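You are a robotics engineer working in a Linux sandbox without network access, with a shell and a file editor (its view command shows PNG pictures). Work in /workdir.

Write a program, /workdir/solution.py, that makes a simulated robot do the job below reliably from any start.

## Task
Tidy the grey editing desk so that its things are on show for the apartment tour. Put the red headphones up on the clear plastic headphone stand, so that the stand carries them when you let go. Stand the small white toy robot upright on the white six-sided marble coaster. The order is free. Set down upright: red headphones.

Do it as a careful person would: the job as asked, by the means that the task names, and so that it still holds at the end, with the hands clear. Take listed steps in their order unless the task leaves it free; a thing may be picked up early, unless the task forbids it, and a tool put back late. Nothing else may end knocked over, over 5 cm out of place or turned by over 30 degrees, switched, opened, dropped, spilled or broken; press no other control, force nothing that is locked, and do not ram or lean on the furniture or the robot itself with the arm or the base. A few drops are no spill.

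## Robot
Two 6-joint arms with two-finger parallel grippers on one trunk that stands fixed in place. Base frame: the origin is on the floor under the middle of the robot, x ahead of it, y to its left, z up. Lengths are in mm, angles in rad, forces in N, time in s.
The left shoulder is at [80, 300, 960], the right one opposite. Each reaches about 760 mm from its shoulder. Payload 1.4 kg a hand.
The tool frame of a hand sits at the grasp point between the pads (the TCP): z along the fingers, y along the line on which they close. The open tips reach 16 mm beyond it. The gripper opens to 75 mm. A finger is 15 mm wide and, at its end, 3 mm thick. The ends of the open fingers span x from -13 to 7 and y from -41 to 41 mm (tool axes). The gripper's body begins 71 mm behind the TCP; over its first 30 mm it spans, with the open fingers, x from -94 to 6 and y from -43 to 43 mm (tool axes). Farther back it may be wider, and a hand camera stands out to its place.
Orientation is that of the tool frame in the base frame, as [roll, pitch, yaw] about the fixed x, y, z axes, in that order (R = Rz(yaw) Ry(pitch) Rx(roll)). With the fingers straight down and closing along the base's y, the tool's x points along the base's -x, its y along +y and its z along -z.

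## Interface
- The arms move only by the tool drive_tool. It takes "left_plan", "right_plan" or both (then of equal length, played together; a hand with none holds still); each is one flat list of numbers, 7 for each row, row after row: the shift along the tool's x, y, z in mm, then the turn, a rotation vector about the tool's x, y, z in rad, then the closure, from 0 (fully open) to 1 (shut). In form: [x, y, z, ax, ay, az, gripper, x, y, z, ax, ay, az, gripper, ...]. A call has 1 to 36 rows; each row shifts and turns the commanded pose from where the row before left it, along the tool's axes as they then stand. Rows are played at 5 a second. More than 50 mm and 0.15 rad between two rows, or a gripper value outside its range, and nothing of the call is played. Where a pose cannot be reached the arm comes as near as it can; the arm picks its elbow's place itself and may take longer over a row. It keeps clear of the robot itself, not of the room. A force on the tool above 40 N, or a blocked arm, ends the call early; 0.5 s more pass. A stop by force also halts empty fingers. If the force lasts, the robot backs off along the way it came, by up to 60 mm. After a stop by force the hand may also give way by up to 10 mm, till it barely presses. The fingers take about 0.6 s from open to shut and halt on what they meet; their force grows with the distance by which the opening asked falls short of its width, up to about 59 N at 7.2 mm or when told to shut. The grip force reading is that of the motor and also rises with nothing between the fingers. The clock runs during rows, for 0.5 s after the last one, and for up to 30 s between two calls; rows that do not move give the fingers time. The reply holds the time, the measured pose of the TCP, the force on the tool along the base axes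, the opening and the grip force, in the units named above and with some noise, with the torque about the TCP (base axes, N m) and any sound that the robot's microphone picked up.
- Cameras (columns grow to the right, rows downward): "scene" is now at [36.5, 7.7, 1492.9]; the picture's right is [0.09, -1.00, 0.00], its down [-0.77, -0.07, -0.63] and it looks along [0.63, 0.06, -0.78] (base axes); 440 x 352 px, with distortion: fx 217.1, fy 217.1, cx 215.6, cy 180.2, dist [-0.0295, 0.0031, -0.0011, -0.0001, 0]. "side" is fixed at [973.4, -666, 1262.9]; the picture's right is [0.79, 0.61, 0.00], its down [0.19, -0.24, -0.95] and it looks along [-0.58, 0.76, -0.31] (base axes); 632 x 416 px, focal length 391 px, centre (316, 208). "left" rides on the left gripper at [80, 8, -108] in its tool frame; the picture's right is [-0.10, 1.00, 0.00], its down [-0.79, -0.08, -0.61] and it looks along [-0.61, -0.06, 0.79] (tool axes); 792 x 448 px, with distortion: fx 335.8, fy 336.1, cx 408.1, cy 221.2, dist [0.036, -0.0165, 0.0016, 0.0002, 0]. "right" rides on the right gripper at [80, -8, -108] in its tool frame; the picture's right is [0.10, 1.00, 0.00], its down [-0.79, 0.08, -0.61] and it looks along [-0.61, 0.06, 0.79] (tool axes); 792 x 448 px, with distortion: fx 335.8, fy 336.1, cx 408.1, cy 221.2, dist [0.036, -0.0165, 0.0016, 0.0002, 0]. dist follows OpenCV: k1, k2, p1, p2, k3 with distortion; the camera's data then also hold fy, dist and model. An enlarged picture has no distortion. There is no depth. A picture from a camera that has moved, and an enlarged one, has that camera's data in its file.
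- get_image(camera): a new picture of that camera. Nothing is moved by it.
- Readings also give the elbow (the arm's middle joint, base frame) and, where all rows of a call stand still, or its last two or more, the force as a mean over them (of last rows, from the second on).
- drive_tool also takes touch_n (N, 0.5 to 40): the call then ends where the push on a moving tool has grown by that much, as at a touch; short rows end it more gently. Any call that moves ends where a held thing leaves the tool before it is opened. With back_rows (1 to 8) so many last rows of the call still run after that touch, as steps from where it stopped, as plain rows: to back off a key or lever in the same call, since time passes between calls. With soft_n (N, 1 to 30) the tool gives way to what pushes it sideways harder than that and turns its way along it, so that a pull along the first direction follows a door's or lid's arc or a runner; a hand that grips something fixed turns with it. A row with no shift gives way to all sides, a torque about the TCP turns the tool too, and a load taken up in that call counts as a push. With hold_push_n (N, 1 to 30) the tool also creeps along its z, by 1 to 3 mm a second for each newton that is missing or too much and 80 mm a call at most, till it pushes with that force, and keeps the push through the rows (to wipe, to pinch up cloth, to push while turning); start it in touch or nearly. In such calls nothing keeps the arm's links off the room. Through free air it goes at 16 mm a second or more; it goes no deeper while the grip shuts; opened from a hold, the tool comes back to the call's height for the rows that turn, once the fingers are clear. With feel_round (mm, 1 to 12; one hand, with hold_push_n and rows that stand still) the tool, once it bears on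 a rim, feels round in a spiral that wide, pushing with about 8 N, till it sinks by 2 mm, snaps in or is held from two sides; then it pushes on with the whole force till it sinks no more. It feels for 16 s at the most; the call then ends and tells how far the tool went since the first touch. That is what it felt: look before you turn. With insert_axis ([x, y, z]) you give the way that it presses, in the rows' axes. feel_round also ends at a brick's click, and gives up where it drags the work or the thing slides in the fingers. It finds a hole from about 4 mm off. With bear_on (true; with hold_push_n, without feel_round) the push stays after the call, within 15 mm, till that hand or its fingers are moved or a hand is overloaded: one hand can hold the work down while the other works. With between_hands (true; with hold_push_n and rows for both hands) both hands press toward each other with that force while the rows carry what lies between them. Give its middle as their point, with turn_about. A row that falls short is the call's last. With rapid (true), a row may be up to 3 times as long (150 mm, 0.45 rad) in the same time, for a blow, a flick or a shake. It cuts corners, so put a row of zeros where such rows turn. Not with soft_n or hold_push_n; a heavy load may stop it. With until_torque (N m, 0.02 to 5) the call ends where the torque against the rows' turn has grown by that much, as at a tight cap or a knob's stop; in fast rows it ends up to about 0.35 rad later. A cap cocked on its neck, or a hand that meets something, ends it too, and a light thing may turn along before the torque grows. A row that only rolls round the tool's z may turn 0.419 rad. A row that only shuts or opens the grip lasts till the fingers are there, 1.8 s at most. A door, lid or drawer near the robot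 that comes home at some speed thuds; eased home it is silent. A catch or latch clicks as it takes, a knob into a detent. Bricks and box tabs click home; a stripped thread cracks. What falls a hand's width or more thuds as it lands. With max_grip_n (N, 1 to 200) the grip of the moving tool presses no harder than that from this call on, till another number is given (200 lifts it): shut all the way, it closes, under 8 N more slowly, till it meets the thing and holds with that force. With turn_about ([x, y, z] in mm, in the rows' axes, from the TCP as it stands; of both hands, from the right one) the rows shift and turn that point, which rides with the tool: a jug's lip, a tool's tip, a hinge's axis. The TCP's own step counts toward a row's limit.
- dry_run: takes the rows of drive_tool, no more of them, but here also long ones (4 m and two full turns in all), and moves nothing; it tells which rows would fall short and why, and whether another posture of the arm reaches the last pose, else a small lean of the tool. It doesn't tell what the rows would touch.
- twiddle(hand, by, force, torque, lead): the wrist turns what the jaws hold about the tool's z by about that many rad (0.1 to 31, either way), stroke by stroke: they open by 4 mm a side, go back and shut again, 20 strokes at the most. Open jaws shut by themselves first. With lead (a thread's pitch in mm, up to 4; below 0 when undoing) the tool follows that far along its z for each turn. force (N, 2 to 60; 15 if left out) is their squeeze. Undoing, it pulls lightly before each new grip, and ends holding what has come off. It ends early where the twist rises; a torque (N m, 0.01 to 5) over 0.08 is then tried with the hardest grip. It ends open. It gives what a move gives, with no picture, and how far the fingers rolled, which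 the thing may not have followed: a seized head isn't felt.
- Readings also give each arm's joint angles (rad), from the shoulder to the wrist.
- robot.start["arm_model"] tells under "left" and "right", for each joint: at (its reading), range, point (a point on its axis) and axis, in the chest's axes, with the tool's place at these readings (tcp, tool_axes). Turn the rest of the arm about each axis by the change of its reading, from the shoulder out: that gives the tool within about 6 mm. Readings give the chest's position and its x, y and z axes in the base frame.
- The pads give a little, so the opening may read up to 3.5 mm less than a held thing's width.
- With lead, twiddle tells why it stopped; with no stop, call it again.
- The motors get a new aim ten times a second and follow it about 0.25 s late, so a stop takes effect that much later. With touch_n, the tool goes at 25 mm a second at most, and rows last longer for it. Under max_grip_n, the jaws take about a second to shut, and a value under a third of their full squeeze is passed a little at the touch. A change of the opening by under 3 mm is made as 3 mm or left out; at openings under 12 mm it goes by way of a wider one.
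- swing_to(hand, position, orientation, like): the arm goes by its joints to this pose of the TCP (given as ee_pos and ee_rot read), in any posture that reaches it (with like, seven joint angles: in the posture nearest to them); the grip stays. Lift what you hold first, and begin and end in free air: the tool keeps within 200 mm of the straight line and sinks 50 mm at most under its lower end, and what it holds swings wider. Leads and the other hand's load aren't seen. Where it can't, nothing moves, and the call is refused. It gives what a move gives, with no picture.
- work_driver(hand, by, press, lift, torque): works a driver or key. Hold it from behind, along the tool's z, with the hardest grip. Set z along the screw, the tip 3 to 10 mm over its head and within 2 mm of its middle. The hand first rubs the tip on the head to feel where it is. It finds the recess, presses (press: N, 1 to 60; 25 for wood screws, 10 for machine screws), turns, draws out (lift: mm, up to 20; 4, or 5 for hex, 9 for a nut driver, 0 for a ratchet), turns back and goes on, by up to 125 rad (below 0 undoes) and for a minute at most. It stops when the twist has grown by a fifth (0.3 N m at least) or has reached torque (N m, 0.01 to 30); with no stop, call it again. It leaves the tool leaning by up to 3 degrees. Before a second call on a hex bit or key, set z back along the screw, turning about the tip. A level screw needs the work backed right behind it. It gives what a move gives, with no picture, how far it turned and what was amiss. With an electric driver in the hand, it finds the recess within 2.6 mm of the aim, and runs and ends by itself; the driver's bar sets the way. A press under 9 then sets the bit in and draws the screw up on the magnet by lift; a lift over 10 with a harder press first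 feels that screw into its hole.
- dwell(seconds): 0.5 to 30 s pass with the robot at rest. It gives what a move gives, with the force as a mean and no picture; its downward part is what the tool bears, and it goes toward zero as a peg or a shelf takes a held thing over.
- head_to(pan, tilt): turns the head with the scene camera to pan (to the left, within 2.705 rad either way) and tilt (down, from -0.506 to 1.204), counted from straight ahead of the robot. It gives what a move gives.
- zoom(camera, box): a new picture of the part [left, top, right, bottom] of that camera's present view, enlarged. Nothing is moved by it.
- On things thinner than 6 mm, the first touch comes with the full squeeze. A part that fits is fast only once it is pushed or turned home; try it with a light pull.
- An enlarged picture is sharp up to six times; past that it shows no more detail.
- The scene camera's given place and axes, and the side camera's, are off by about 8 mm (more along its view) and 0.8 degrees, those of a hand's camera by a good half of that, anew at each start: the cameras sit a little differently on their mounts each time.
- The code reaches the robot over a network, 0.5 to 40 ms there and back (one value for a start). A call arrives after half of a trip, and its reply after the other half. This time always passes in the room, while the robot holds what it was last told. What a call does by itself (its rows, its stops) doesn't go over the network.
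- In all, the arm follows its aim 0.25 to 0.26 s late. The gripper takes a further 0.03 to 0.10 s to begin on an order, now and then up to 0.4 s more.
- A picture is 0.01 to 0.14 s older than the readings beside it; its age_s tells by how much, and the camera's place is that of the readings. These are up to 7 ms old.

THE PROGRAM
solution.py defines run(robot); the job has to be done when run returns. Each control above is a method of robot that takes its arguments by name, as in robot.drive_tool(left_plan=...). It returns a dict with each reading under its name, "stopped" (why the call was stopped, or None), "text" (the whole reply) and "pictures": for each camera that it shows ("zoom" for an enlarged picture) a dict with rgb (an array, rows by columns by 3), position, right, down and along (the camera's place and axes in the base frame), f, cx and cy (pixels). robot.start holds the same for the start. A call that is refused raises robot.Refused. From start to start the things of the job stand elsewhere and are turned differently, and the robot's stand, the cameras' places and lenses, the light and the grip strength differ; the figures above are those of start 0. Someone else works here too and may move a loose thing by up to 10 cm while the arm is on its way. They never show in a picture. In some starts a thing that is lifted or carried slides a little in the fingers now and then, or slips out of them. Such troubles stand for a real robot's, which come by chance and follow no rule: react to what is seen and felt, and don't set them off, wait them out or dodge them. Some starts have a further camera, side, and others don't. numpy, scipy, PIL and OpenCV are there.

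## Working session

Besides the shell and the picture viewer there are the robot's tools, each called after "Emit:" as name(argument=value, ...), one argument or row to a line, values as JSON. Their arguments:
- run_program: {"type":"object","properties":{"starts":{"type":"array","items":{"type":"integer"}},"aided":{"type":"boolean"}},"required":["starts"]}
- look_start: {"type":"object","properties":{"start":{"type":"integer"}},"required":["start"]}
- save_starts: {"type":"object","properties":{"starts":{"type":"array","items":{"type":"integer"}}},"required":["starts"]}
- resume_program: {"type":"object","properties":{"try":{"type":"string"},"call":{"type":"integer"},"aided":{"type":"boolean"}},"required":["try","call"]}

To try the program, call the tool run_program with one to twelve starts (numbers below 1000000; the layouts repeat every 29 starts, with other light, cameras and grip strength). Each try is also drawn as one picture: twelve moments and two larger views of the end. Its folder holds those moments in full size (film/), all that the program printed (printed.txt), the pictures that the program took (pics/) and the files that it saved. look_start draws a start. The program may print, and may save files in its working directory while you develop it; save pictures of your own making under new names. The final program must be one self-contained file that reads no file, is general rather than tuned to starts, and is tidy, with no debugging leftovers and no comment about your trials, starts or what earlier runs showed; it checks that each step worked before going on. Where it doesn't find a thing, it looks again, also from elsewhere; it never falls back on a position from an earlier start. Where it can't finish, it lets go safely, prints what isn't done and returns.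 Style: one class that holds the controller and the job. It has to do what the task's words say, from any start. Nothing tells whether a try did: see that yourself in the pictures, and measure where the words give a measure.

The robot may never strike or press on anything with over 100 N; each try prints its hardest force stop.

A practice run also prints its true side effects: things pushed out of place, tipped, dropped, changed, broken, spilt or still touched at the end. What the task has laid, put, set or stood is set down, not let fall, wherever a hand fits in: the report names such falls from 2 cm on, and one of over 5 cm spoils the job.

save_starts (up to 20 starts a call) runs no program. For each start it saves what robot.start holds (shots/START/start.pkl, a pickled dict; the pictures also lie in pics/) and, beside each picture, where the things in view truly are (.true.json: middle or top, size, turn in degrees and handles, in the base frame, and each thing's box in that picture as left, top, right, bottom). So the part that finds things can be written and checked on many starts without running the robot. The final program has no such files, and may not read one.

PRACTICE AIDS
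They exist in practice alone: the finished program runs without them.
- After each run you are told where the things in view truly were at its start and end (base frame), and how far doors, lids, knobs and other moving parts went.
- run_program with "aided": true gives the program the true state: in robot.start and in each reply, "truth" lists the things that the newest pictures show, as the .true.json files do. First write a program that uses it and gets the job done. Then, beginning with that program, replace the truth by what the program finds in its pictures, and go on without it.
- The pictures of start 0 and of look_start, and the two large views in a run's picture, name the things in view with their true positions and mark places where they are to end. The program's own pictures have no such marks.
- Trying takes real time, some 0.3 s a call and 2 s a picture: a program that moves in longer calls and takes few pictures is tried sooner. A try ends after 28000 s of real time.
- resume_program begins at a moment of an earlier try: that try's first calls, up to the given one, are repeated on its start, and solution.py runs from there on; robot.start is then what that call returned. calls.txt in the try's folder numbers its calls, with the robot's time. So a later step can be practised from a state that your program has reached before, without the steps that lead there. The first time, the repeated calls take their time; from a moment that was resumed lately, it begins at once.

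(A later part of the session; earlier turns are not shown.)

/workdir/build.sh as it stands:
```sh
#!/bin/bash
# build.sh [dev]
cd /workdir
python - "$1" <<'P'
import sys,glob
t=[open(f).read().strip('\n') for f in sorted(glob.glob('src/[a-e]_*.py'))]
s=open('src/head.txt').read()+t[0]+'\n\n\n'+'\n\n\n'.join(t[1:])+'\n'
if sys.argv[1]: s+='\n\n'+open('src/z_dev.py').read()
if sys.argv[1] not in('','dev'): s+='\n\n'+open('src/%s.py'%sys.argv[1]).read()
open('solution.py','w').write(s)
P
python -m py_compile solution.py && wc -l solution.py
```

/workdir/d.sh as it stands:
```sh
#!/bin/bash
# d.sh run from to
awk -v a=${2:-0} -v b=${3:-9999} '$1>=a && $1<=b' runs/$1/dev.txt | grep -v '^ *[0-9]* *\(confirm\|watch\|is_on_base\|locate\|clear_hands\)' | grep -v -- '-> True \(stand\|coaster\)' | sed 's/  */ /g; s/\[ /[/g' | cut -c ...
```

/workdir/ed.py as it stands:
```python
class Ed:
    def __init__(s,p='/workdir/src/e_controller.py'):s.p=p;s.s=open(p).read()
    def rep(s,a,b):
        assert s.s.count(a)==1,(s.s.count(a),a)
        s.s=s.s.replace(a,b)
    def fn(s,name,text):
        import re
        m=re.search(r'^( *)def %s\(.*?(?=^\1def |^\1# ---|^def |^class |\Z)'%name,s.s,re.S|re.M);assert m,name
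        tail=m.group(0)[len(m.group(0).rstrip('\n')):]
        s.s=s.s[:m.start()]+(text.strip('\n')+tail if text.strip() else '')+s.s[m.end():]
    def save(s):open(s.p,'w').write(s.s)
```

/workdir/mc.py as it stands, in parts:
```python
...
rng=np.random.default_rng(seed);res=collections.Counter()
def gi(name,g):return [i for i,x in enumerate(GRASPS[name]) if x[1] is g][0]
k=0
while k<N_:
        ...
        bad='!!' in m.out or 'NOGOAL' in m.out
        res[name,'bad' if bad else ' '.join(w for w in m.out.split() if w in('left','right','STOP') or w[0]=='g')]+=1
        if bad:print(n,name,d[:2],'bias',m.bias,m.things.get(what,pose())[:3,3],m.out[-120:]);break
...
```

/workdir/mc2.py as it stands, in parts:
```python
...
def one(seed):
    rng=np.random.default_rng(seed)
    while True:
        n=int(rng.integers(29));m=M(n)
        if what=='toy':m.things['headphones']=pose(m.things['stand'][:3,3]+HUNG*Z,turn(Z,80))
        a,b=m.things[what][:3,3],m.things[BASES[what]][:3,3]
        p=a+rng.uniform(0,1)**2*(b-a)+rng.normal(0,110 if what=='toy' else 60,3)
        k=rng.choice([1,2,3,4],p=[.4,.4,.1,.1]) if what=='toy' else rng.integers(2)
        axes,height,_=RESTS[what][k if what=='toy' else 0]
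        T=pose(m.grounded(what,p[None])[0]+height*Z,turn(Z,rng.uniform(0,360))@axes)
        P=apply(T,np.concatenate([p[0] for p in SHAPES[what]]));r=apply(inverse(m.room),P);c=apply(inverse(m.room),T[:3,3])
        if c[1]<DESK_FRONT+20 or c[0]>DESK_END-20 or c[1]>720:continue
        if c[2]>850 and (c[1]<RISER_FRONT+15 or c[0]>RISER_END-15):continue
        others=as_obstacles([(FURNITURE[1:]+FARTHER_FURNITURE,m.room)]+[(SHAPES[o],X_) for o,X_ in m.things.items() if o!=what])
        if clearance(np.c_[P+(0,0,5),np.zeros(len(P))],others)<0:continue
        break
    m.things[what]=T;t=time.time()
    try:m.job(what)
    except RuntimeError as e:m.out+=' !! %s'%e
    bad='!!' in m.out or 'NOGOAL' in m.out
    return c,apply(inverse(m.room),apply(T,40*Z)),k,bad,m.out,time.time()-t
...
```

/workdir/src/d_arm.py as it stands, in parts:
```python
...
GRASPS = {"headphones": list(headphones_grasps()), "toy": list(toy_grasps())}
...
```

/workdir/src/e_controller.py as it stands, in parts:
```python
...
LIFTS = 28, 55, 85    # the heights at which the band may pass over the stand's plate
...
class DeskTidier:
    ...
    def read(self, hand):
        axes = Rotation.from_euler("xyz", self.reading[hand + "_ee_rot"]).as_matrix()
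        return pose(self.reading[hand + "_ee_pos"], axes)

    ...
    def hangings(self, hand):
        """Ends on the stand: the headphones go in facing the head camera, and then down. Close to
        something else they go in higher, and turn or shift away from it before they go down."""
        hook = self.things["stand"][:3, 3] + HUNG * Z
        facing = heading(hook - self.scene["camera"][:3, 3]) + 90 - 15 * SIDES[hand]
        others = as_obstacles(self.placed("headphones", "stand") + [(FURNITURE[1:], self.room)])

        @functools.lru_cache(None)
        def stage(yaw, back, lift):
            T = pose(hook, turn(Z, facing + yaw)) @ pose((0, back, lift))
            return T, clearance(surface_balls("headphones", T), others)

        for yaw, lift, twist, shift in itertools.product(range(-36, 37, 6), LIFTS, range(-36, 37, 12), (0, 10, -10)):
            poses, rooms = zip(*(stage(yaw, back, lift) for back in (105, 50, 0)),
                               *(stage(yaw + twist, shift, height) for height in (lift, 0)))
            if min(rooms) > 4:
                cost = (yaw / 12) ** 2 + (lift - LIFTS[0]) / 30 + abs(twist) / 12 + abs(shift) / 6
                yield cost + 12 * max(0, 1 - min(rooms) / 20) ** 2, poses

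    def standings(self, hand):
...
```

```bash
cd /workdir && export OMP_NUM_THREADS=1 OPENBLAS_NUM_THREADS=1 && python - <<'E'
from ed import Ed
e=Ed()
e.rep('''        for yaw, lift, twist, shift in itertools.product(range(-36, 37, 6), LIFTS, range(-36, 37, 12), (0, 10, -10)):
            poses, rooms = zip(*(stage(yaw, back, lift) for back in (105, 50, 0)),
                               *(stage(yaw + twist, shift, height) for height in (lift, 0)))
            if min(rooms) > 4:
                cost = (yaw / 12) ** 2 + (lift - LIFTS[0]) / 30 + abs(twist) / 12 + abs(shift) / 6
                yield cost + 12 * max(0, 1 - min(rooms) / 20) ** 2, poses
''','''        for yaw in range(-36, 37, 6):
            for lift, twist, shift in itertools.product(LIFTS, (0, 12, -12, 24, -24, 36, -36), (0, 10, -10)):
                poses, rooms = zip(*(stage(yaw, back, lift) for back in (105, 50, 0)),
                                   *(stage(yaw + twist, shift, height) for height in (lift, 0)))
                cost = (yaw / 12) ** 2 + (lift - LIFTS[0]) / 30 + abs(twist) / 12 + abs(shift) / 6
                if min(rooms) > 4:
                    yield cost + 12 * max(0, 1 - min(rooms) / 20) ** 2, poses
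                if min(rooms) > 20:
                    break
''')
e.save()
s=open('mc.py').read().replace("def gi(name,g):return [i for i,x in enumerate(GRASPS[name]) if x[1] is g][0]\n","").replace("or w[0]=='g')","or w[0]=='g' or w[0]=='r' and w[1].isdigit())")
open('mc.py','w').write(s)
s=open('mc2.py').read().replace("k=rng.choice([1,2,3,4],p=[.4,.4,.1,.1])","k=rng.choice(range(1,9),p=[.35,.35]+[.05]*6)")
open('mc2.py','w').write(s)
E
(time python mock.py | grep hea) 2>&1 | cut -c1-120 | sed 's/|[^|]*s cost/cost/' & python mc.py none 120 > mc_none.txt; wait; cat mc_none.txt; ./build.sh dev
```

```text
0 hea  right g0 0.1s cost 1.6 az -2 off 0 tilt 0 yaw 87>87 lift 28 | 486/486 0.1s top 933 | 281/281 0.0s
1 hea  right g0 0.1s cost 0.8 az -4 off 0 tilt 0 yaw 85>85 lift 28 | 484/484 0.1s top 933 | 280/280 0.0s
2 hea  right g0 0.2s cost 2.7 az -8 off 0 tilt 0 yaw 81>81 lift 28 | 479/479 0.1s top 933 | 329/329 0.0s
3 hea  right g0 0.2s cost 1.0 az -9 off 0 tilt 0 yaw 80>80 lift 28 | 479/478 0.2s top 933 | 371/371 0.0s
4 hea  right g0 0.1s cost 1.0 az -14 off 0 tilt 0 yaw 75>75 lift 28 | 473/473 0.1s top 933 | 279/279 0.0s
5 hea  right g3 0.1s cost 0.9 az 1 off 0 tilt 0 yaw 86>86 lift 28 | 486/485 0.3s top 933 | 383/383 0.0s
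6 hea  right g0 0.1s cost 4.6 az 9 off 0 tilt 0 yaw 99>99 lift 28 | 504/504 0.1s top 933 | 306/306 0.0s
7 hea  right g0 0.5s cost 2.2 az 6 off 0 tilt 0 yaw 96>96 lift 28 | 499/499 0.3s top 933 | 335/335 0.0s
8 hea  right g0 0.1s cost 2.0 az -5 off 0 tilt 0 yaw 84>84 lift 28 | 482/482 0.1s top 933 | 280/280 0.0s
9 hea  right g0 0.1s cost 4.9 az 12 off 0 tilt 0 yaw 102>102 lift 28 | 509/509 0.1s top 933 | 336/336 0.0
10 hea  right g3 0.1s cost 3.0 az 11 off 0 tilt 0 yaw 96>96 lift 28 | 501/500 0.3s top 933 | 354/354 0.0s
11 hea  right g0 0.1s cost 1.7 az -10 off 0 tilt 0 yaw 79>79 lift 28 | 477/477 0.1s top 933 | 321/321 0.0
12 hea  right g0 0.3s cost 1.2 az 4 off 0 tilt 0 yaw 94>94 lift 28 | 496/496 0.3s top 933 | 354/354 0.0s
13 hea  right g0 0.1s cost 1.2 az -11 off 0 tilt 0 yaw 78>78 lift 28 | 476/476 0.1s top 933 | 287/287 0.0
14 hea  right g0 0.1s cost 3.2 az 4 off 0 tilt 0 yaw 94>94 lift 28 | 496/496 0.1s top 933 | 286/286 0.0s
15 hea  right g0 0.1s cost 2.2 az 2 off 0 tilt 0 yaw 92>92 lift 28 | 493/493 0.1s top 933 | 328/328 0.0s
16 hea  right g0 0.6s cost 1.9 az 12 off 0 tilt 0 yaw 102>102 lift 28 | 508/508 0.1s top 933 | 364/364 0.
17 hea  right g0 0.2s cost 1.7 az -3 off 0 tilt 0 yaw 86>86 lift 28 | 485/485 0.3s top 933 | 340/340 0.0s
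18 hea  right g0 0.1s cost 2.9 az 8 off 0 tilt 0 yaw 98>98 lift 28 | 503/503 0.1s top 933 | 296/296 0.0s
19 hea  right g3 0.1s cost 2.0 az 1 off 0 tilt 0 yaw 86>86 lift 28 | 486/486 0.1s top 933 | 365/365 0.0s
20 hea  right g3 0.2s cost 0.8 az 0 off 0 tilt 0 yaw 85>85 lift 28 | 484/484 0.3s top 933 | 388/388 0.0s
21 hea  right g0 0.1s cost 2.9 az -13 off 0 tilt 0 yaw 76>76 lift 28 | 474/473 0.2s top 933 | 294/294 0.0
22 hea  right g0 0.1s cost 1.3 az -2 off 0 tilt 0 yaw 87>87 lift 28 | 486/486 0.1s top 933 | 342/342 0.0s
23 hea  right g0 0.1s cost 2.5 az -1 off 0 tilt 0 yaw 88>88 lift 28 | 488/488 0.1s top 933 | 318/316 0.2s
24 hea  right g3 0.1s cost 3.1 az 16 off 0 tilt 0 yaw 101>101 lift 28 | 507/507 0.1s top 933 | 359/359 0.
25 hea  right g3 0.4s cost 1.8 az 7 off 0 tilt 0 yaw 93>93 lift 28 | 495/494 0.3s top 933 | 411/411 0.0s
26 hea  right g0 0.1s cost 0.8 az -16 off 0 tilt 0 yaw 73>73 lift 28 | 471/471 0.1s top 933 | 280/280 0.0
27 hea  right g3 1.3s cost 12.3 az -35 off 10 tilt 0 yaw 85>49 lift 85 | 484/484 0.1s top 990 | 370/370 0
28 hea  right g3 0.8s cost 2.9 az 4 off 0 tilt 0 yaw 89>89 lift 28 | 490/489 0.2s top 933 | 397/397 0.0s

real	0m21.814s
user	0m21.703s
sys	0m0.058s
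('headphones', 'right g0') 79
('headphones', 'right g10') 1
('headphones', 'right g3') 40
('toy', 'left g0') 87
('toy', 'left g0 STOP right g0') 1
('toy', 'left g2') 12
('toy', 'left g4') 20
1434 solution.py
```

Emit:
run_program(
  starts=[27,201,26,28,211,203,24,19],
  aided=true,
)

```text
start 27: the program ran to its end; ended at 58 s after 57 calls; force stops 0; side effects: red headphones is still touched; picture: runs/016_start27/film.png
truly, at the start (base frame, mm): red headphones middle [425.0, 28.0, 794.0], turned 45.0 degrees; headphone stand middle [802.0, -187.0, 880.0], turned -146.0 degrees; toy robot middle [674.0, 172.0, 917.0], turned -93.0 degrees; marble coaster middle [574.0, -153.0, 765.0], turned -19.0 degrees; video cable middle [390.0, 434.0, 763.0]; wide video plug middle [273.0, 416.0, 764.0], turned -148.0 degrees; left monitor middle [356.0, 580.0, 935.0], turned -26.0 degrees; memory stick middle [208.0, 530.0, 864.0], turned -41.0 degrees; left monitor screen middle [347.0, 563.0, 1080.0], turned to -0.0 degrees (shut -2.0, open 18.0); right desk drawer middle [560.0, -45.0, 683.0], slid to 0.0 (shut 0.0, open 180.0); right monitor middle [744.0, 192.0, 935.0], turned -66.0 degrees; right monitor screen middle [726.0, 186.0, 1080.0], turned to -0.0 degrees (shut -2.0, open 18.0); left white drawer middle [192.0, 637.0, 792.0], slid to 0.0 (shut 0.0, open 180.0); card reader middle [192.0, 656.0, 868.0], turned -57.0 degrees; plug adapter middle [122.0, 631.0, 863.0], turned -20.0 degrees; right white drawer middle [759.0, 70.0, 792.0], slid to 0.0 (shut 0.0, open 180.0)
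truly, at the end (base frame, mm): red headphones middle [689.0, -149.0, 942.0], turned 74.0 degrees; headphone stand middle [802.0, -187.0, 880.0], turned -146.0 degrees; toy robot middle [674.0, 172.0, 917.0], turned -93.0 degrees; marble coaster middle [574.0, -153.0, 765.0], turned -19.0 degrees; right monitor power button middle [813.0, -45.0, 936.0], slid to -0.0 (shut 0.0, open 2.0); wide video plug middle [273.0, 416.0, 764.0], turned -148.0 degrees; video cable middle [390.0, 434.0, 763.0]; left monitor screen middle [347.0, 563.0, 1080.0], turned to -0.0 degrees (shut -2.0, open 18.0); memory stick middle [208.0, 530.0, 864.0], turned -41.0 degrees; left monitor middle [356.0, 580.0, 935.0], turned -26.0 degrees; hard drive middle [882.0, 30.0, 868.0], turned -53.0 degrees; right white drawer middle [759.0, 70.0, 792.0], slid to 0.0 (shut 0.0, open 180.0); card reader middle [192.0, 656.0, 868.0], turned -57.0 degrees; right desk drawer middle [560.0, -45.0, 683.0], slid to 0.0 (shut 0.0, open 180.0); left white drawer middle [192.0, 637.0, 792.0], slid to 0.0 (shut 0.0, open 180.0); plug adapter middle [122.0, 631.0, 863.0], turned -20.0 degrees
truly, parts that move: left monitor screen turns from -2 (shut) to 18 (open) degrees: -0 at the start, -0 to -0 on the way, -0 at the end; right desk drawer slides from 0 (shut) to 180 (open) mm: 0 at the start, 0 to 0 on the way, 0 at the end; right monitor screen turns from -2 (shut) to 18 (open) degrees: -0 at the start, -0 to -0 on the way, -0 at the end; left white drawer slides from 0 (shut) to 180 (open) mm: 0 at the start, 0 to 0 on the way, 0 at the end; right white drawer slides from 0 (shut) to 180 (open) mm: 0 at the start, 0 to 0 on the way, 0 at the end; left monitor power button slides from 0 (shut) to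 2 (open) mm: -0 at the start, -0 to -0 on the way, -0 at the end; right monitor power button slides from 0 (shut) to 2 (open) mm: -0 at the start, -0 to -0 on the way, -0 at the end
Setback: the headphones can't be put there as it is held.
Setback: the headphones can't be put there as it is held.
Setback: the headphones does not get to its place.
Setback: the headphones can't be put there as it is held.
Setback: the headphones can't be put there as it is held.
Setback: the headphones can't be put there as it is held.
Setback: the headphones can't be put there as it is held.
Setback: the headphones can't be put there as it is held.
Setback: the headphones can't be put there as it is held.
py", line 1366, in work
    done = {name: self.see_to(name, 6) for name in BASES}
                  ~~~~~~~~~~~^^^^^^^^^
  File "solution.py", line 1343, in see_to
    self.deliver()
    ~~~~~~~~~~~~^^
  File "solution.py", line 1259, in deliver
    self.hang(end)
    ~~~~~~~~~^^^^^
  File "solution.py", line 1414, in g
    try: r = f(self, *a, **k)
             ~^^^^^^^^^^^^^^^
  File "solution.py", line 1225, in hang
    stages += [stage] * (apart(stage, stages[-1]) > 5)
              ~~~~~~~~^~~~~~~~~~~~~~~~~~~~~~~~~~~~~~~~
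TypeError: can't multiply sequence by non-int of type 'numpy.bool'

calls 57 cpu 17

start 201: the program ran to its end; ended at 65 s after 54 calls; force stops 0; side effects: red headphones is still touched; picture: runs/016_start201/film.png
truly, at the start (base frame, mm): red headphones middle [425.0, 28.0, 794.0], turned 45.0 degrees; headphone stand middle [802.0, -187.0, 880.0], turned -146.0 degrees; toy robot middle [674.0, 172.0, 917.0], turned -93.0 degrees; marble coaster middle [574.0, -153.0, 765.0], turned -19.0 degrees; wide video plug middle [273.0, 416.0, 764.0], turned -148.0 degrees; left monitor middle [356.0, 580.0, 935.0], turned -26.0 degrees; memory stick middle [208.0, 530.0, 864.0], turned -41.0 degrees; left monitor screen middle [347.0, 563.0, 1080.0], turned to -0.0 degrees (shut -2.0, open 18.0); right desk drawer middle [560.0, -45.0, 683.0], slid to 0.0 (shut 0.0, open 180.0); right monitor middle [744.0, 192.0, 935.0], turned -66.0 degrees; right monitor screen middle [726.0, 186.0, 1080.0], turned to -0.0 degrees (shut -2.0, open 18.0); left white drawer middle [192.0, 637.0, 792.0], slid to 0.0 (shut 0.0, open 180.0); right white drawer middle [759.0, 70.0, 792.0], slid to 0.0 (shut 0.0, open 180.0)
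truly, at the end (base frame, mm): red headphones middle [717.0, -160.0, 949.0], turned 80.0 degrees; headphone stand middle [802.0, -187.0, 880.0], turned -146.0 degrees; toy robot middle [674.0, 172.0, 917.0], turned -93.0 degrees; marble coaster middle [574.0, -153.0, 765.0], turned -19.0 degrees; right monitor power button middle [813.0, -45.0, 936.0], slid to -0.0 (shut 0.0, open 2.0); wide video plug middle [273.0, 416.0, 764.0], turned -148.0 degrees; video cable middle [390.0, 434.0, 763.0]; left monitor screen middle [347.0, 563.0, 1080.0], turned to -0.0 degrees (shut -2.0, open 18.0); memory stick middle [208.0, 530.0, 864.0], turned -41.0 degrees; left monitor middle [356.0, 580.0, 935.0], turned -26.0 degrees; printer print button middle [769.0, -416.0, 777.0], slid to -0.0 (shut 0.0, open 2.0); hard drive middle [882.0, 30.0, 868.0], turned -53.0 degrees; right white drawer middle [759.0, 70.0, 792.0], slid to 0.0 (shut 0.0, open 180.0); left white drawer middle [192.0, 637.0, 792.0], slid to 0.0 (shut 0.0, open 180.0); right desk drawer middle [560.0, -45.0, 683.0], slid to 0.0 (shut 0.0, open 180.0); right monitor screen middle [726.0, 186.0, 1080.0], turned to -0.0 degrees (shut -2.0, open 18.0)
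truly, parts that move: left monitor screen turns from -2 (shut) to 18 (open) degrees: -0 at the start, -0 to -0 on the way, -0 at the end; right desk drawer slides from 0 (shut) to 180 (open) mm: 0 at the start, 0 to 0 on the way, 0 at the end; right monitor screen turns from -2 (shut) to 18 (open) degrees: -0 at the start, -0 to -0 on the way, -0 at the end; left white drawer slides from 0 (shut) to 180 (open) mm: 0 at the start, 0 to 0 on the way, 0 at the end; right white drawer slides from 0 (shut) to 180 (open) mm: 0 at the start, 0 to 0 on the way, 0 at the end; left monitor power button slides from 0 (shut) to 2 (open) mm: -0 at the start, -0 to -0 on the way, -0 at the end; right monitor power button slides from 0 (shut) to 2 (open) mm: -0 at the start, -0 to -0 on the way, -0 at the end; printer print button slides from 0 (shut) to 2 (open) mm: -0 at the start, -0 to -0 on the way, -0 at the end
Setback: the headphones slipped out of the fingers.
py", line 1366, in work
    done = {name: self.see_to(name, 6) for name in BASES}
                  ~~~~~~~~~~~^^^^^^^^^
  File "solution.py", line 1343, in see_to
    self.deliver()
    ~~~~~~~~~~~~^^
  File "solution.py", line 1259, in deliver
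    self.hang(end)
    ~~~~~~~~~^^^^^
  File "solution.py", line 1414, in g
    try: r = f(self, *a, **k)
             ~^^^^^^^^^^^^^^^
  File "solution.py", line 1225, in hang
    stages += [stage] * (apart(stage, stages[-1]) > 5)
              ~~~~~~~~^~~~~~~~~~~~~~~~~~~~~~~~~~~~~~~~
TypeError: can't multiply sequence by non-int of type 'numpy.bool'

calls 54 cpu 19

start 26: the program ran to its end; ended at 60 s after 57 calls; force stops 0; side effects: red headphones is still touched; picture: runs/016_start26/film.png
truly, at the start (base frame, mm): red headphones middle [425.0, 28.0, 794.0], turned 45.0 degrees; headphone stand middle [664.0, -298.0, 880.0], turned 111.0 degrees; toy robot middle [674.0, 172.0, 917.0], turned -93.0 degrees; marble coaster middle [594.0, -147.0, 765.0], turned 35.0 degrees; wide video plug middle [273.0, 416.0, 764.0], turned -148.0 degrees; left monitor middle [356.0, 580.0, 935.0], turned -26.0 degrees; memory stick middle [208.0, 530.0, 864.0], turned -41.0 degrees; left monitor screen middle [347.0, 563.0, 1080.0], turned to -0.0 degrees (shut -2.0, open 18.0); right desk drawer middle [560.0, -45.0, 683.0], slid to 0.0 (shut 0.0, open 180.0); right monitor middle [744.0, 192.0, 935.0], turned -66.0 degrees; right monitor screen middle [726.0, 186.0, 1080.0], turned to -0.0 degrees (shut -2.0, open 18.0); left white drawer middle [192.0, 637.0, 792.0], slid to 0.0 (shut 0.0, open 180.0); card reader middle [192.0, 656.0, 868.0], turned -57.0 degrees; plug adapter middle [122.0, 631.0, 863.0], turned -20.0 degrees; right white drawer middle [759.0, 70.0, 792.0], slid to 0.0 (shut 0.0, open 180.0)
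truly, at the end (base frame, mm): red headphones middle [559.0, -286.0, 937.0], turned 85.0 degrees; headphone stand middle [664.0, -298.0, 880.0], turned 111.0 degrees; toy robot middle [674.0, 172.0, 917.0], turned -93.0 degrees; marble coaster middle [594.0, -147.0, 765.0], turned 35.0 degrees; wide video plug middle [273.0, 416.0, 764.0], turned -148.0 degrees; left monitor screen middle [347.0, 563.0, 1080.0], turned to -0.0 degrees (shut -2.0, open 18.0); memory stick middle [208.0, 530.0, 864.0], turned -41.0 degrees; left monitor middle [356.0, 580.0, 935.0], turned -26.0 degrees; printer print button middle [769.0, -416.0, 777.0], slid to -0.0 (shut 0.0, open 2.0); printer power button middle [794.0, -391.0, 777.0], slid to -0.0 (shut 0.0, open 2.0); card reader middle [192.0, 656.0, 868.0], turned -57.0 degrees; left white drawer middle [192.0, 637.0, 792.0], slid to 0.0 (shut 0.0, open 180.0); plug adapter middle [122.0, 631.0, 863.0], turned -20.0 degrees; right monitor power button middle [813.0, -45.0, 936.0], slid to -0.0 (shut 0.0, open 2.0); right monitor screen middle [726.0, 186.0, 1080.0], turned to -0.0 degrees (shut -2.0, open 18.0); right desk drawer middle [560.0, -45.0, 683.0], slid to 0.0 (shut 0.0, open 180.0)
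truly, parts that move: left monitor screen turns from -2 (shut) to 18 (open) degrees: -0 at the start, -0 to -0 on the way, -0 at the end; right desk drawer slides from 0 (shut) to 180 (open) mm: 0 at the start, 0 to 0 on the way, 0 at the end; right monitor screen turns from -2 (shut) to 18 (open) degrees: -0 at the start, -0 to -0 on the way, -0 at the end; left white drawer slides from 0 (shut) to 180 (open) mm: 0 at the start, 0 to 0 on the way, 0 at the end; right white drawer slides from 0 (shut) to 180 (open) mm: 0 at the start, 0 to 0 on the way, 0 at the end; left monitor power button slides from 0 (shut) to 2 (open) mm: -0 at the start, -0 to -0 on the way, -0 at the end; right monitor power button slides from 0 (shut) to 2 (open) mm: -0 at the start, -0 to -0 on the way, -0 at the end; printer print button slides from 0 (shut) to 2 (open) mm: -0 at the start, -0 to -0 on the way, -0 at the end
Setback: the headphones slipped out of the fingers.
py", line 1366, in work
    done = {name: self.see_to(name, 6) for name in BASES}
                  ~~~~~~~~~~~^^^^^^^^^
  File "solution.py", line 1343, in see_to
    self.deliver()
    ~~~~~~~~~~~~^^
  File "solution.py", line 1259, in deliver
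    self.hang(end)
    ~~~~~~~~~^^^^^
  File "solution.py", line 1414, in g
    try: r = f(self, *a, **k)
             ~^^^^^^^^^^^^^^^
  File "solution.py", line 1225, in hang
    stages += [stage] * (apart(stage, stages[-1]) > 5)
              ~~~~~~~~^~~~~~~~~~~~~~~~~~~~~~~~~~~~~~~~
TypeError: can't multiply sequence by non-int of type 'numpy.bool'

calls 57 cpu 15

start 28: the program ran to its end; ended at 35 s after 31 calls; force stops 0; side effects: red headphones is still touched; picture: runs/016_start28/film.png
truly, at the start (base frame, mm): red headphones middle [425.0, 28.0, 794.0], turned 45.0 degrees; headphone stand middle [804.0, -211.0, 880.0], turned -114.0 degrees; toy robot middle [674.0, 172.0, 917.0], turned -93.0 degrees; marble coaster middle [599.0, -141.0, 765.0], turned 51.0 degrees; video cable middle [390.0, 434.0, 763.0]; wide video plug middle [273.0, 416.0, 764.0], turned -148.0 degrees; left monitor middle [356.0, 580.0, 935.0], turned -26.0 degrees; memory stick middle [208.0, 530.0, 864.0], turned -41.0 degrees; left monitor screen middle [347.0, 563.0, 1080.0], turned to -0.0 degrees (shut -2.0, open 18.0); right desk drawer middle [560.0, -45.0, 683.0], slid to 0.0 (shut 0.0, open 180.0); right monitor middle [744.0, 192.0, 935.0], turned -66.0 degrees; left desk drawer middle [104.0, 411.0, 683.0], slid to 0.0 (shut 0.0, open 300.0); right monitor screen middle [726.0, 186.0, 1080.0], turned to -0.0 degrees (shut -2.0, open 18.0); left white drawer middle [192.0, 637.0, 792.0], slid to 0.0 (shut 0.0, open 180.0); card reader middle [192.0, 656.0, 868.0], turned -57.0 degrees; right white drawer middle [759.0, 70.0, 792.0], slid to 0.0 (shut 0.0, open 180.0)
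truly, at the end (base frame, mm): red headphones middle [698.0, -200.0, 915.0], turned 91.0 degrees; headphone stand middle [804.0, -211.0, 880.0], turned -114.0 degrees; toy robot middle [674.0, 172.0, 917.0], turned -93.0 degrees; marble coaster middle [599.0, -141.0, 765.0], turned 51.0 degrees; wide video plug middle [273.0, 416.0, 764.0], turned -148.0 degrees; video cable middle [390.0, 434.0, 763.0]; left monitor screen middle [347.0, 563.0, 1080.0], turned to -0.0 degrees (shut -2.0, open 18.0); memory stick middle [208.0, 530.0, 864.0], turned -41.0 degrees; right monitor power button middle [813.0, -45.0, 936.0], slid to -0.0 (shut 0.0, open 2.0); left monitor middle [356.0, 580.0, 935.0], turned -26.0 degrees; card reader middle [192.0, 656.0, 868.0], turned -57.0 degrees; hard drive middle [882.0, 30.0, 868.0], turned -53.0 degrees; left desk drawer middle [104.0, 411.0, 683.0], slid to 0.0 (shut 0.0, open 300.0); left white drawer middle [192.0, 637.0, 792.0], slid to 0.0 (shut 0.0, open 180.0); right desk drawer middle [560.0, -45.0, 683.0], slid to 0.0 (shut 0.0, open 180.0); right white drawer middle [759.0, 70.0, 792.0], slid to 0.0 (shut 0.0, open 180.0)
truly, parts that move: left monitor screen turns from -2 (shut) to 18 (open) degrees: -0 at the start, -0 to -0 on the way, -0 at the end; right desk drawer slides from 0 (shut) to 180 (open) mm: 0 at the start, 0 to 0 on the way, 0 at the end; left desk drawer slides from 0 (shut) to 300 (open) mm: 0 at the start, 0 to 0 on the way, 0 at the end; right monitor screen turns from -2 (shut) to 18 (open) degrees: -0 at the start, -0 to -0 on the way, -0 at the end; left white drawer slides from 0 (shut) to 180 (open) mm: 0 at the start, 0 to 0 on the way, 0 at the end; right white drawer slides from 0 (shut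) to 180 (open) mm: 0 at the start, 0 to 0 on the way, 0 at the end; left monitor power button slides from 0 (shut) to 2 (open) mm: -0 at the start, -0 to -0 on the way, -0 at the end; right monitor power button slides from 0 (shut) to 2 (open) mm: -0 at the start, -0 to -0 on the way, -0 at the end
py", line 1366, in work
    done = {name: self.see_to(name, 6) for name in BASES}
                  ~~~~~~~~~~~^^^^^^^^^
  File "solution.py", line 1343, in see_to
    self.deliver()
    ~~~~~~~~~~~~^^
  File "solution.py", line 1259, in deliver
    self.hang(end)
    ~~~~~~~~~^^^^^
  File "solution.py", line 1414, in g
    try: r = f(self, *a, **k)
             ~^^^^^^^^^^^^^^^
  File "solution.py", line 1225, in hang
    stages += [stage] * (apart(stage, stages[-1]) > 5)
              ~~~~~~~~^~~~~~~~~~~~~~~~~~~~~~~~~~~~~~~~
TypeError: can't multiply sequence by non-int of type 'numpy.bool'

calls 31 cpu 11

start 211: the program ran to its end; ended at 36 s after 32 calls; force stops 0; side effects: red headphones is still touched; picture: runs/016_start211/film.png
truly, at the start (base frame, mm): red headphones middle [425.0, 28.0, 794.0], turned 45.0 degrees; headphone stand middle [643.0, -308.0, 880.0], turned -38.0 degrees; toy robot middle [674.0, 172.0, 917.0], turned -93.0 degrees; marble coaster middle [619.0, -76.0, 765.0], turned 152.0 degrees; wide video plug middle [273.0, 416.0, 764.0], turned -148.0 degrees; charging cable middle [580.0, 306.0, 763.0]; left monitor power button middle [562.0, 442.0, 936.0], slid to -0.0 (shut 0.0, open 2.0); left monitor middle [356.0, 580.0, 935.0], turned -26.0 degrees; memory stick middle [208.0, 530.0, 864.0], turned -41.0 degrees; left monitor screen middle [347.0, 563.0, 1080.0], turned to -0.0 degrees (shut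 -2.0, open 18.0); right desk drawer middle [560.0, -45.0, 683.0], slid to 0.0 (shut 0.0, open 180.0); right monitor middle [744.0, 192.0, 935.0], turned -66.0 degrees; right monitor screen middle [726.0, 186.0, 1080.0], turned to -0.0 degrees (shut -2.0, open 18.0); left white drawer middle [192.0, 637.0, 792.0], slid to 0.0 (shut 0.0, open 180.0); printer power button middle [794.0, -391.0, 777.0], slid to -0.0 (shut 0.0, open 2.0); right white drawer middle [759.0, 70.0, 792.0], slid to 0.0 (shut 0.0, open 180.0)
truly, at the end (base frame, mm): red headphones middle [560.0, -278.0, 918.0], turned 79.0 degrees; headphone stand middle [643.0, -308.0, 880.0], turned -38.0 degrees; toy robot middle [674.0, 172.0, 917.0], turned -93.0 degrees; marble coaster middle [619.0, -76.0, 765.0], turned 152.0 degrees; wide video plug middle [273.0, 416.0, 764.0], turned -148.0 degrees; left monitor screen middle [347.0, 563.0, 1080.0], turned to -0.0 degrees (shut -2.0, open 18.0); left monitor power button middle [562.0, 442.0, 936.0], slid to -0.0 (shut 0.0, open 2.0); memory stick middle [208.0, 530.0, 864.0], turned -41.0 degrees; left monitor middle [356.0, 580.0, 935.0], turned -26.0 degrees; printer print button middle [769.0, -416.0, 777.0], slid to -0.0 (shut 0.0, open 2.0); printer power button middle [794.0, -391.0, 777.0], slid to -0.0 (shut 0.0, open 2.0); left white drawer middle [192.0, 637.0, 792.0], slid to 0.0 (shut 0.0, open 180.0); right monitor power button middle [813.0, -45.0, 936.0], slid to -0.0 (shut 0.0, open 2.0); right desk drawer middle [560.0, -45.0, 683.0], slid to 0.0 (shut 0.0, open 180.0); right monitor screen middle [726.0, 186.0, 1080.0], turned to -0.0 degrees (shut -2.0, open 18.0)
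truly, parts that move: left monitor power button slides from 0 (shut) to 2 (open) mm: -0 at the start, -0 to -0 on the way, -0 at the end; left monitor screen turns from -2 (shut) to 18 (open) degrees: -0 at the start, -0 to -0 on the way, -0 at the end; right desk drawer slides from 0 (shut) to 180 (open) mm: 0 at the start, 0 to 0 on the way, 0 at the end; right monitor screen turns from -2 (shut) to 18 (open) degrees: -0 at the start, -0 to -0 on the way, -0 at the end; left white drawer slides from 0 (shut) to 180 (open) mm: 0 at the start, 0 to 0 on the way, 0 at the end; printer power button slides from 0 (shut) to 2 (open) mm: -0 at the start, -0 to -0 on the way, -0 at the end; right white drawer slides from 0 (shut) to 180 (open) mm: 0 at the start, 0 to 0 on the way, 0 at the end; right monitor power button slides from 0 (shut) to 2 (open) mm: -0 at the start, -0 to -0 on the way, -0 at the end
py", line 1366, in work
    done = {name: self.see_to(name, 6) for name in BASES}
                  ~~~~~~~~~~~^^^^^^^^^
  File "solution.py", line 1343, in see_to
    self.deliver()
    ~~~~~~~~~~~~^^
  File "solution.py", line 1259, in deliver
    self.hang(end)
    ~~~~~~~~~^^^^^
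  File "solution.py", line 1414, in g
    try: r = f(self, *a, **k)
             ~^^^^^^^^^^^^^^^
  File "solution.py", line 1225, in hang
    stages += [stage] * (apart(stage, stages[-1]) > 5)
              ~~~~~~~~^~~~~~~~~~~~~~~~~~~~~~~~~~~~~~~~
TypeError: can't multiply sequence by non-int of type 'numpy.bool'

calls 32 cpu 10

start 203: the program ran to its end; ended at 34 s after 31 calls; force stops 0; side effects: red headphones is still touched; picture: runs/016_start203/film.png
truly, at the start (base frame, mm): red headphones middle [425.0, 28.0, 794.0], turned 45.0 degrees; headphone stand middle [634.0, -265.0, 880.0], turned -151.0 degrees; toy robot middle [674.0, 172.0, 917.0], turned -93.0 degrees; marble coaster middle [695.0, -104.0, 765.0], turned 142.0 degrees; wide video plug middle [273.0, 416.0, 764.0], turned -148.0 degrees; left monitor middle [356.0, 580.0, 935.0], turned -26.0 degrees; memory stick middle [208.0, 530.0, 864.0], turned -41.0 degrees; left monitor screen middle [347.0, 563.0, 1080.0], turned to -0.0 degrees (shut -2.0, open 18.0); right desk drawer middle [560.0, -45.0, 683.0], slid to 0.0 (shut 0.0, open 180.0); right monitor middle [744.0, 192.0, 935.0], turned -66.0 degrees; left desk drawer middle [104.0, 411.0, 683.0], slid to 0.0 (shut 0.0, open 300.0); right monitor screen middle [726.0, 186.0, 1080.0], turned to -0.0 degrees (shut -2.0, open 18.0); left white drawer middle [192.0, 637.0, 792.0], slid to 0.0 (shut 0.0, open 180.0); card reader middle [192.0, 656.0, 868.0], turned -57.0 degrees; plug adapter middle [122.0, 631.0, 863.0], turned -20.0 degrees; right white drawer middle [759.0, 70.0, 792.0], slid to 0.0 (shut 0.0, open 180.0)
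truly, at the end (base frame, mm): red headphones middle [541.0, -251.0, 921.0], turned 89.0 degrees; headphone stand middle [634.0, -265.0, 880.0], turned -151.0 degrees; toy robot middle [674.0, 172.0, 917.0], turned -93.0 degrees; marble coaster middle [695.0, -104.0, 765.0], turned 142.0 degrees; wide video plug middle [273.0, 416.0, 764.0], turned -148.0 degrees; left monitor screen middle [347.0, 563.0, 1080.0], turned to -0.0 degrees (shut -2.0, open 18.0); memory stick middle [208.0, 530.0, 864.0], turned -41.0 degrees; left monitor middle [356.0, 580.0, 935.0], turned -26.0 degrees; printer print button middle [769.0, -416.0, 777.0], slid to -0.0 (shut 0.0, open 2.0); left white drawer middle [192.0, 637.0, 792.0], slid to 0.0 (shut 0.0, open 180.0); right monitor power button middle [813.0, -45.0, 936.0], slid to -0.0 (shut 0.0, open 2.0); right desk drawer middle [560.0, -45.0, 683.0], slid to 0.0 (shut 0.0, open 180.0); right monitor screen middle [726.0, 186.0, 1080.0], turned to -0.0 degrees (shut -2.0, open 18.0)
truly, parts that move: left monitor screen turns from -2 (shut) to 18 (open) degrees: -0 at the start, -0 to -0 on the way, -0 at the end; right desk drawer slides from 0 (shut) to 180 (open) mm: 0 at the start, 0 to 0 on the way, 0 at the end; left desk drawer slides from 0 (shut) to 300 (open) mm: 0 at the start, 0 to 0 on the way, 0 at the end; right monitor screen turns from -2 (shut) to 18 (open) degrees: -0 at the start, -0 to -0 on the way, -0 at the end; left white drawer slides from 0 (shut) to 180 (open) mm: 0 at the start, 0 to 0 on the way, 0 at the end; right white drawer slides from 0 (shut) to 180 (open) mm: 0 at the start, 0 to 0 on the way, 0 at the end; left monitor power button slides from 0 (shut) to 2 (open) mm: -0 at the start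, -0 to -0 on the way, -0 at the end; right monitor power button slides from 0 (shut) to 2 (open) mm: -0 at the start, -0 to -0 on the way, -0 at the end
py", line 1366, in work
    done = {name: self.see_to(name, 6) for name in BASES}
                  ~~~~~~~~~~~^^^^^^^^^
  File "solution.py", line 1343, in see_to
    self.deliver()
    ~~~~~~~~~~~~^^
  File "solution.py", line 1259, in deliver
    self.hang(end)
    ~~~~~~~~~^^^^^
  File "solution.py", line 1414, in g
    try: r = f(self, *a, **k)
             ~^^^^^^^^^^^^^^^
  File "solution.py", line 1225, in hang
    stages += [stage] * (apart(stage, stages[-1]) > 5)
              ~~~~~~~~^~~~~~~~~~~~~~~~~~~~~~~~~~~~~~~~
TypeError: can't multiply sequence by non-int of type 'numpy.bool'

calls 31 cpu 10

start 24: the program ran to its end; ended at 137 s after 128 calls; force stops 0; side effects: red headphones is still touched; picture: runs/016_start24/film.png
truly, at the start (base frame, mm): red headphones middle [460.0, 63.0, 794.0], turned 45.0 degrees; headphone stand middle [730.0, -194.0, 880.0], turned -11.0 degrees; toy robot middle [709.0, 207.0, 917.0], turned -93.0 degrees; marble coaster middle [668.0, -46.0, 765.0], turned -43.0 degrees; wide video plug middle [378.0, 467.0, 764.0], turned 144.0 degrees; video cable middle [426.0, 469.0, 763.0]; wide video plug middle [308.0, 451.0, 764.0], turned -148.0 degrees; charging cable middle [616.0, 341.0, 763.0]; memory stick middle [244.0, 565.0, 864.0], turned -41.0 degrees; left monitor middle [392.0, 615.0, 935.0], turned -26.0 degrees; left monitor screen middle [383.0, 599.0, 1080.0], turned to -0.0 degrees (shut -2.0, open 18.0); left desk drawer middle [139.0, 447.0, 683.0], slid to 0.0 (shut 0.0, open 300.0); right monitor middle [779.0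, 228.0, 935.0], turned -66.0 degrees; right desk drawer middle [595.0, -9.0, 683.0], slid to 0.0 (shut 0.0, open 180.0); left white drawer middle [228.0, 672.0, 792.0], slid to 0.0 (shut 0.0, open 180.0); right monitor screen middle [762.0, 221.0, 1080.0], turned to -0.0 degrees (shut -2.0, open 18.0)
truly, at the end (base frame, mm): red headphones middle [644.0, -187.0, 925.0], turned 84.0 degrees; headphone stand middle [730.0, -194.0, 880.0], turned -11.0 degrees; toy robot middle [709.0, 207.0, 917.0], turned -93.0 degrees; marble coaster middle [668.0, -46.0, 765.0], turned -43.0 degrees; wide video plug middle [308.0, 451.0, 764.0], turned -148.0 degrees; wide video plug middle [378.0, 467.0, 764.0], turned 144.0 degrees; video cable middle [426.0, 469.0, 763.0]; memory stick middle [244.0, 565.0, 864.0], turned -41.0 degrees; printer power button middle [829.0, -356.0, 777.0], slid to -0.0 (shut 0.0, open 2.0); left monitor screen middle [383.0, 599.0, 1080.0], turned to -0.0 degrees (shut -2.0, open 18.0); left monitor middle [392.0, 615.0, 935.0], turned -26.0 degrees; right monitor power button middle [848.0, -10.0, 936.0], slid to -0.0 (shut 0.0, open 2.0); left desk drawer middle [139.0, 447.0, 683.0], slid to 0.0 (shut 0.0, open 300.0); card reader middle [228.0, 692.0, 868.0], turned -57.0 degrees; right desk drawer middle [595.0, -9.0, 683.0], slid to 0.0 (shut 0.0, open 180.0); left white drawer middle [228.0, 672.0, 792.0], slid to 0.0 (shut 0.0, open 180.0)
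truly, parts that move: left monitor screen turns from -2 (shut) to 18 (open) degrees: -0 at the start, -0 to -0 on the way, -0 at the end; left desk drawer slides from 0 (shut) to 300 (open) mm: 0 at the start, 0 to 0 on the way, 0 at the end; right desk drawer slides from 0 (shut) to 180 (open) mm: 0 at the start, 0 to 0 on the way, 0 at the end; left white drawer slides from 0 (shut) to 180 (open) mm: 0 at the start, 0 to 0 on the way, 0 at the end; right monitor screen turns from -2 (shut) to 18 (open) degrees: -0 at the start, -0 to -0 on the way, -0 at the end; printer power button slides from 0 (shut) to 2 (open) mm: -0 at the start, -0 to -0 on the way, -0 at the end; left monitor power button slides from 0 (shut) to 2 (open) mm: -0 at the start, -0 to -0 on the way, -0 at the end; right white drawer slides from 0 (shut) to 180 (open) mm: 0 at the start, 0 to 0 on the way, 0 at the end
Setback: the headphones slipped out of the fingers.
Setback: the headphones is not where it was seen.
Setback: the headphones can't be put there as it is held.
Setback: the headphones can't be put there as it is held.
py", line 1366, in work
    done = {name: self.see_to(name, 6) for name in BASES}
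                  ~~~~~~~~~~~^^^^^^^^^
  File "solution.py", line 1343, in see_to
    self.deliver()
    ~~~~~~~~~~~~^^
  File "solution.py", line 1259, in deliver
    self.hang(end)
    ~~~~~~~~~^^^^^
  File "solution.py", line 1414, in g
    try: r = f(self, *a, **k)
             ~^^^^^^^^^^^^^^^
  File "solution.py", line 1225, in hang
    stages += [stage] * (apart(stage, stages[-1]) > 5)
              ~~~~~~~~^~~~~~~~~~~~~~~~~~~~~~~~~~~~~~~~
TypeError: can't multiply sequence by non-int of type 'numpy.bool'

calls 128 cpu 28

start 19: the program ran to its end; ended at 33 s after 30 calls; force stops 0; side effects: red headphones is still touched; picture: runs/016_start19/film.png
truly, at the start (base frame, mm): red headphones middle [460.0, -7.0, 794.0], turned 45.0 degrees; headphone stand middle [757.0, -323.0, 880.0], turned 64.0 degrees; toy robot middle [709.0, 136.0, 917.0], turned -93.0 degrees; marble coaster middle [694.0, -150.0, 765.0], turned 177.0 degrees; wide video plug middle [308.0, 380.0, 764.0], turned -148.0 degrees; left monitor middle [392.0, 544.0, 935.0], turned -26.0 degrees; charging cable middle [616.0, 270.0, 763.0]; left monitor screen middle [383.0, 528.0, 1080.0], turned to -0.0 degrees (shut -2.0, open 18.0); left desk drawer middle [139.0, 376.0, 683.0], slid to 0.0 (shut 0.0, open 300.0); left white drawer middle [228.0, 601.0, 792.0], slid to 0.0 (shut 0.0, open 180.0); right desk drawer middle [595.0, -80.0, 683.0], slid to 0.0 (shut 0.0, open 180.0); card reader middle [228.0, 621.0, 868.0], turned -57.0 degrees; plug adapter middle [157.0, 595.0, 863.0], turned -20.0 degrees; right monitor middle [779.0, 157.0, 935.0], turned -66.0 degrees; right monitor screen middle [762.0, 150.0, 1080.0], turned to -0.0 degrees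 (shut -2.0, open 18.0)
truly, at the end (base frame, mm): red headphones middle [648.0, -299.0, 930.0], turned 79.0 degrees; headphone stand middle [757.0, -323.0, 880.0], turned 64.0 degrees; toy robot middle [709.0, 136.0, 917.0], turned -93.0 degrees; marble coaster middle [694.0, -150.0, 765.0], turned 177.0 degrees; memory stick middle [244.0, 495.0, 864.0], turned -41.0 degrees; wide video plug middle [308.0, 380.0, 764.0], turned -148.0 degrees; left monitor screen middle [383.0, 528.0, 1080.0], turned to -0.0 degrees (shut -2.0, open 18.0); left monitor middle [392.0, 544.0, 935.0], turned -26.0 degrees; printer print button middle [805.0, -451.0, 777.0], slid to -0.0 (shut 0.0, open 2.0); printer power button middle [829.0, -426.0, 777.0], slid to -0.0 (shut 0.0, open 2.0); card reader middle [228.0, 621.0, 868.0], turned -57.0 degrees; left white drawer middle [228.0, 601.0, 792.0], slid to 0.0 (shut 0.0, open 180.0); left desk drawer middle [139.0, 376.0, 683.0], slid to 0.0 (shut 0.0, open 300.0); right desk drawer middle [595.0, -80.0, 683.0], slid to 0.0 (shut 0.0, open 180.0)
truly, parts that move: left monitor screen turns from -2 (shut) to 18 (open) degrees: -0 at the start, -0 to -0 on the way, -0 at the end; left desk drawer slides from 0 (shut) to 300 (open) mm: 0 at the start, 0 to 0 on the way, 0 at the end; left white drawer slides from 0 (shut) to 180 (open) mm: 0 at the start, 0 to 0 on the way, 0 at the end; right desk drawer slides from 0 (shut) to 180 (open) mm: 0 at the start, 0 to 0 on the way, 0 at the end; right monitor screen turns from -2 (shut) to 18 (open) degrees: -0 at the start, -0 to -0 on the way, -0 at the end; left monitor power button slides from 0 (shut) to 2 (open) mm: -0 at the start, -0 to -0 on the way, -0 at the end; right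 white drawer slides from 0 (shut) to 180 (open) mm: 0 at the start, 0 to 0 on the way, 0 at the end; right monitor power button slides from 0 (shut) to 2 (open) mm: -0 at the start, -0 to -0 on the way, -0 at the end
py", line 1366, in work
    done = {name: self.see_to(name, 6) for name in BASES}
                  ~~~~~~~~~~~^^^^^^^^^
  File "solution.py", line 1343, in see_to
    self.deliver()
    ~~~~~~~~~~~~^^
  File "solution.py", line 1259, in deliver
    self.hang(end)
    ~~~~~~~~~^^^^^
  File "solution.py", line 1414, in g
    try: r = f(self, *a, **k)
             ~^^^^^^^^^^^^^^^
  File "solution.py", line 1225, in hang
    stages += [stage] * (apart(stage, stages[-1]) > 5)
              ~~~~~~~~^~~~~~~~~~~~~~~~~~~~~~~~~~~~~~~~
TypeError: can't multiply sequence by non-int of type 'numpy.bool'

calls 30 cpu 9
```

```bash
cd /workdir && ./d.sh 016_start201 14 40 230 | grep -v search; echo; ./d.sh 016_start26 18 34 230| grep -v search
```

```text
 14 sight right headphones 54 54
 15 -> [426.9 30.3 795. ] yaw 46 tilt 101.0 bias [4.1 -4.1 -1.8] lean [0.8 0.4 -0. ] mount 0.70
 16 drive right 6 t=18 [395.2 -61.4 859.1] F [-6.0, -2.3, 0.1] gap 74.9 
 16 sight right headphones 15 15
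 17 -> [426.9 30.3 795. ] yaw 45 tilt 101.0 bias [2.3 -1.1 -0.5] lean [1. 0.3 -0.1] mount 0.70
 18 drive right 4 t=20 [399.2 -63.1 823.8] F [-1.8, 0.8, 2.1] gap 74.9 
 18 sight right headphones 12 10
 19 -> [426.9 30.3 795. ] yaw 45 tilt 101.0 bias [2.7 -1.4 -0.1] lean [1. 0.2 -0.1] mount 0.70
 20 drive right 4 t=22 [402.3 -62.6 785.7] F [-0.2, 0.3, 1.6] gap 74.9 
 21 drive right 4 t=24 [401.5 -62. 783.7] F [-0.2, 1.0, 1.1] gap 30.7 
 21 draw_clear
 22 drive right 4 t=26 [389.5 -72.7 795.2] F [-2.1, 0.2, -5.1] gap 30.7 load [415.5 19.9 800.9] yaw 45 tilt 100.9 TRUE [417. 16. 797.] yaw 41 tilt 100 
 23 drive right 3 t=27 [400.7 -67.1 811.3] F [-1.1, -0.2, -5.4] gap 30.7 load [426.6 25.4 820.1] yaw 45 tilt 100.0 TRUE [428. 22. 816.] yaw 41 tilt 98 
 23 carry
 24 -> 12.4
 24 come_down
 25 drive right 8 t=30 [514.6 -123.1 885.1] F [-0.3, -0.4, 0.0] gap 0.0 load [526.1 -27.2 883.6] yaw 54 tilt 68.3 TRUE [534. -34. 798.] yaw 53 tilt 97 !!! ['stopped in row 8 (right hand): the held thing left the tool; the commande
 25 XX carry the headphones slipped out of the fingers
 25 survey headphones
 26 drive right 7 t=32 [478.1 -119.8 938.4] F [2.1, 0.7, -2.5] gap 0.0 
 26 travel right
 27 drive right 10 t=34 [339.9 -296.6 970.9] F [5.4, 1.9, 2.3] gap 74.9 
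 31 -> True headphones [537.3 -31.8 798.1] yaw 52 tilt 96.8 TRUE [534. -34. 798.] yaw 53 tilt 97
 32 -> True toy [678.4 175.1 915.3] yaw -93 tilt 1.7 TRUE [674. 172. 917.] yaw -93 tilt 0
 32 -> False off [-192.1 95. -213.9]
 32 plan headphones
 32 -> right g3 stop None
 32 pick headphones right 30
 32 travel right
 33 drive right 10 t=43 [477.7 -119. 920.2] F [-5.3, -2.3, -1.0] gap 74.9 
 34 sight right headphones 54 54
 35 -> [537.3 -31.8 795. ] yaw 53 tilt 101.0 bias [9.9 -5.9 -5.2] lean [-0.6 4.4 0.4] mount 0.70
 36 drive right 7 t=45 [514.4 -128.4 856. ] F [-7.4, -1.3, -1.2] gap 74.9 
 36 sight right headphones 15 15
 37 -> [537.3 -31.8 795. ] yaw 53 tilt 101.0 bias [5.7 -0.7 -5.8] lean [-0.6 4.3 0.4] mount 0.70
 38 drive right 4 t=47 [525.1 -126.7 828.5] F [0.8, 0.3, 2.4] gap 74.9 
 39 drive right 1 t=48 [522. -129.8 821.2] F [3.2, 1.8, 1.3] gap 74.9 
 39 sight right headphones 12 10
 40 -> [537.3 -31.8 795. ] yaw 53 tilt 101.0 bias [3.7 1. -6.1] lean [-0.5 4.4 0.4] mount 0.70

 18 drive right 3 t=18 [413.1 -103.2 826.3] F [6.2, 2.1, 0.8] gap 75.1 
 19 drive right 1 t=19 [406. -106.7 818.8] F [0.8, 0.4, 0.8] gap 75.1 
 20 drive right 1 t=20 [405.9 -106.7 819.1] F [-1.3, -1.3, 0.0] gap 75.1 
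 21 drive right 1 t=20 [407.2 -106.8 820.5] F [1.7, 0.4, -1.9] gap 75.1 
 21 sight right headphones 12 10
 22 -> [427.6 -7.2 795. ] yaw 46 tilt 101.0 bias [5.7 -34. -0.8] lean [-1.2 -0.9 -0.2] mount 0.69
 23 drive right 4 t=22 [409. -99.8 797.4] F [3.0, 1.7, 0.0] gap 75.1 
 24 drive right 2 t=23 [401.8 -102.2 784.7] F [-1.3, 0.3, 0.8] gap 75.1 
 25 drive right 4 t=25 [400.4 -101. 784.2] F [-5.3, -1.7, 1.2] gap 31.3 
 25 draw_clear
 26 drive right 4 t=26 [396. -109.8 794.7] F [5.3, 1.9, -6.5] gap 31.1 load [423.5 -15.6 800.3] yaw 46 tilt 100.5 TRUE [422. 18. 797.] yaw 42 tilt 100 
 27 drive right 3 t=28 [401.6 -106.2 810.5] F [-0.2, 0.2, -4.4] gap 31.1 load [428.8 -12.1 818.6] yaw 46 tilt 99.8 TRUE [427. 21. 815.] yaw 42 tilt 99 
 27 carry
 28 -> 11.9
 28 come_down
 29 drive right 8 t=30 [443.2 -148.9 860.7] F [-2.1, -0.7, -0.5] gap 0.0 load [464.3 -54.8 861.8] yaw 46 tilt 85.4 TRUE [459. -8. 794.] yaw 47 tilt 101 !!! ['stopped in row 5 (right hand): the held thing left the tool; the command
 29 XX carry the headphones slipped out of the fingers
 29 survey headphones
 30 drive right 7 t=32 [437.5 -150. 925.4] F [-5.1, -3.0, -3.2] gap 0.0 
 30 travel right
 31 drive right 9 t=34 [340.9 -328. 967. ] F [1.6, 1.2, 0.8] gap 75.1 
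```

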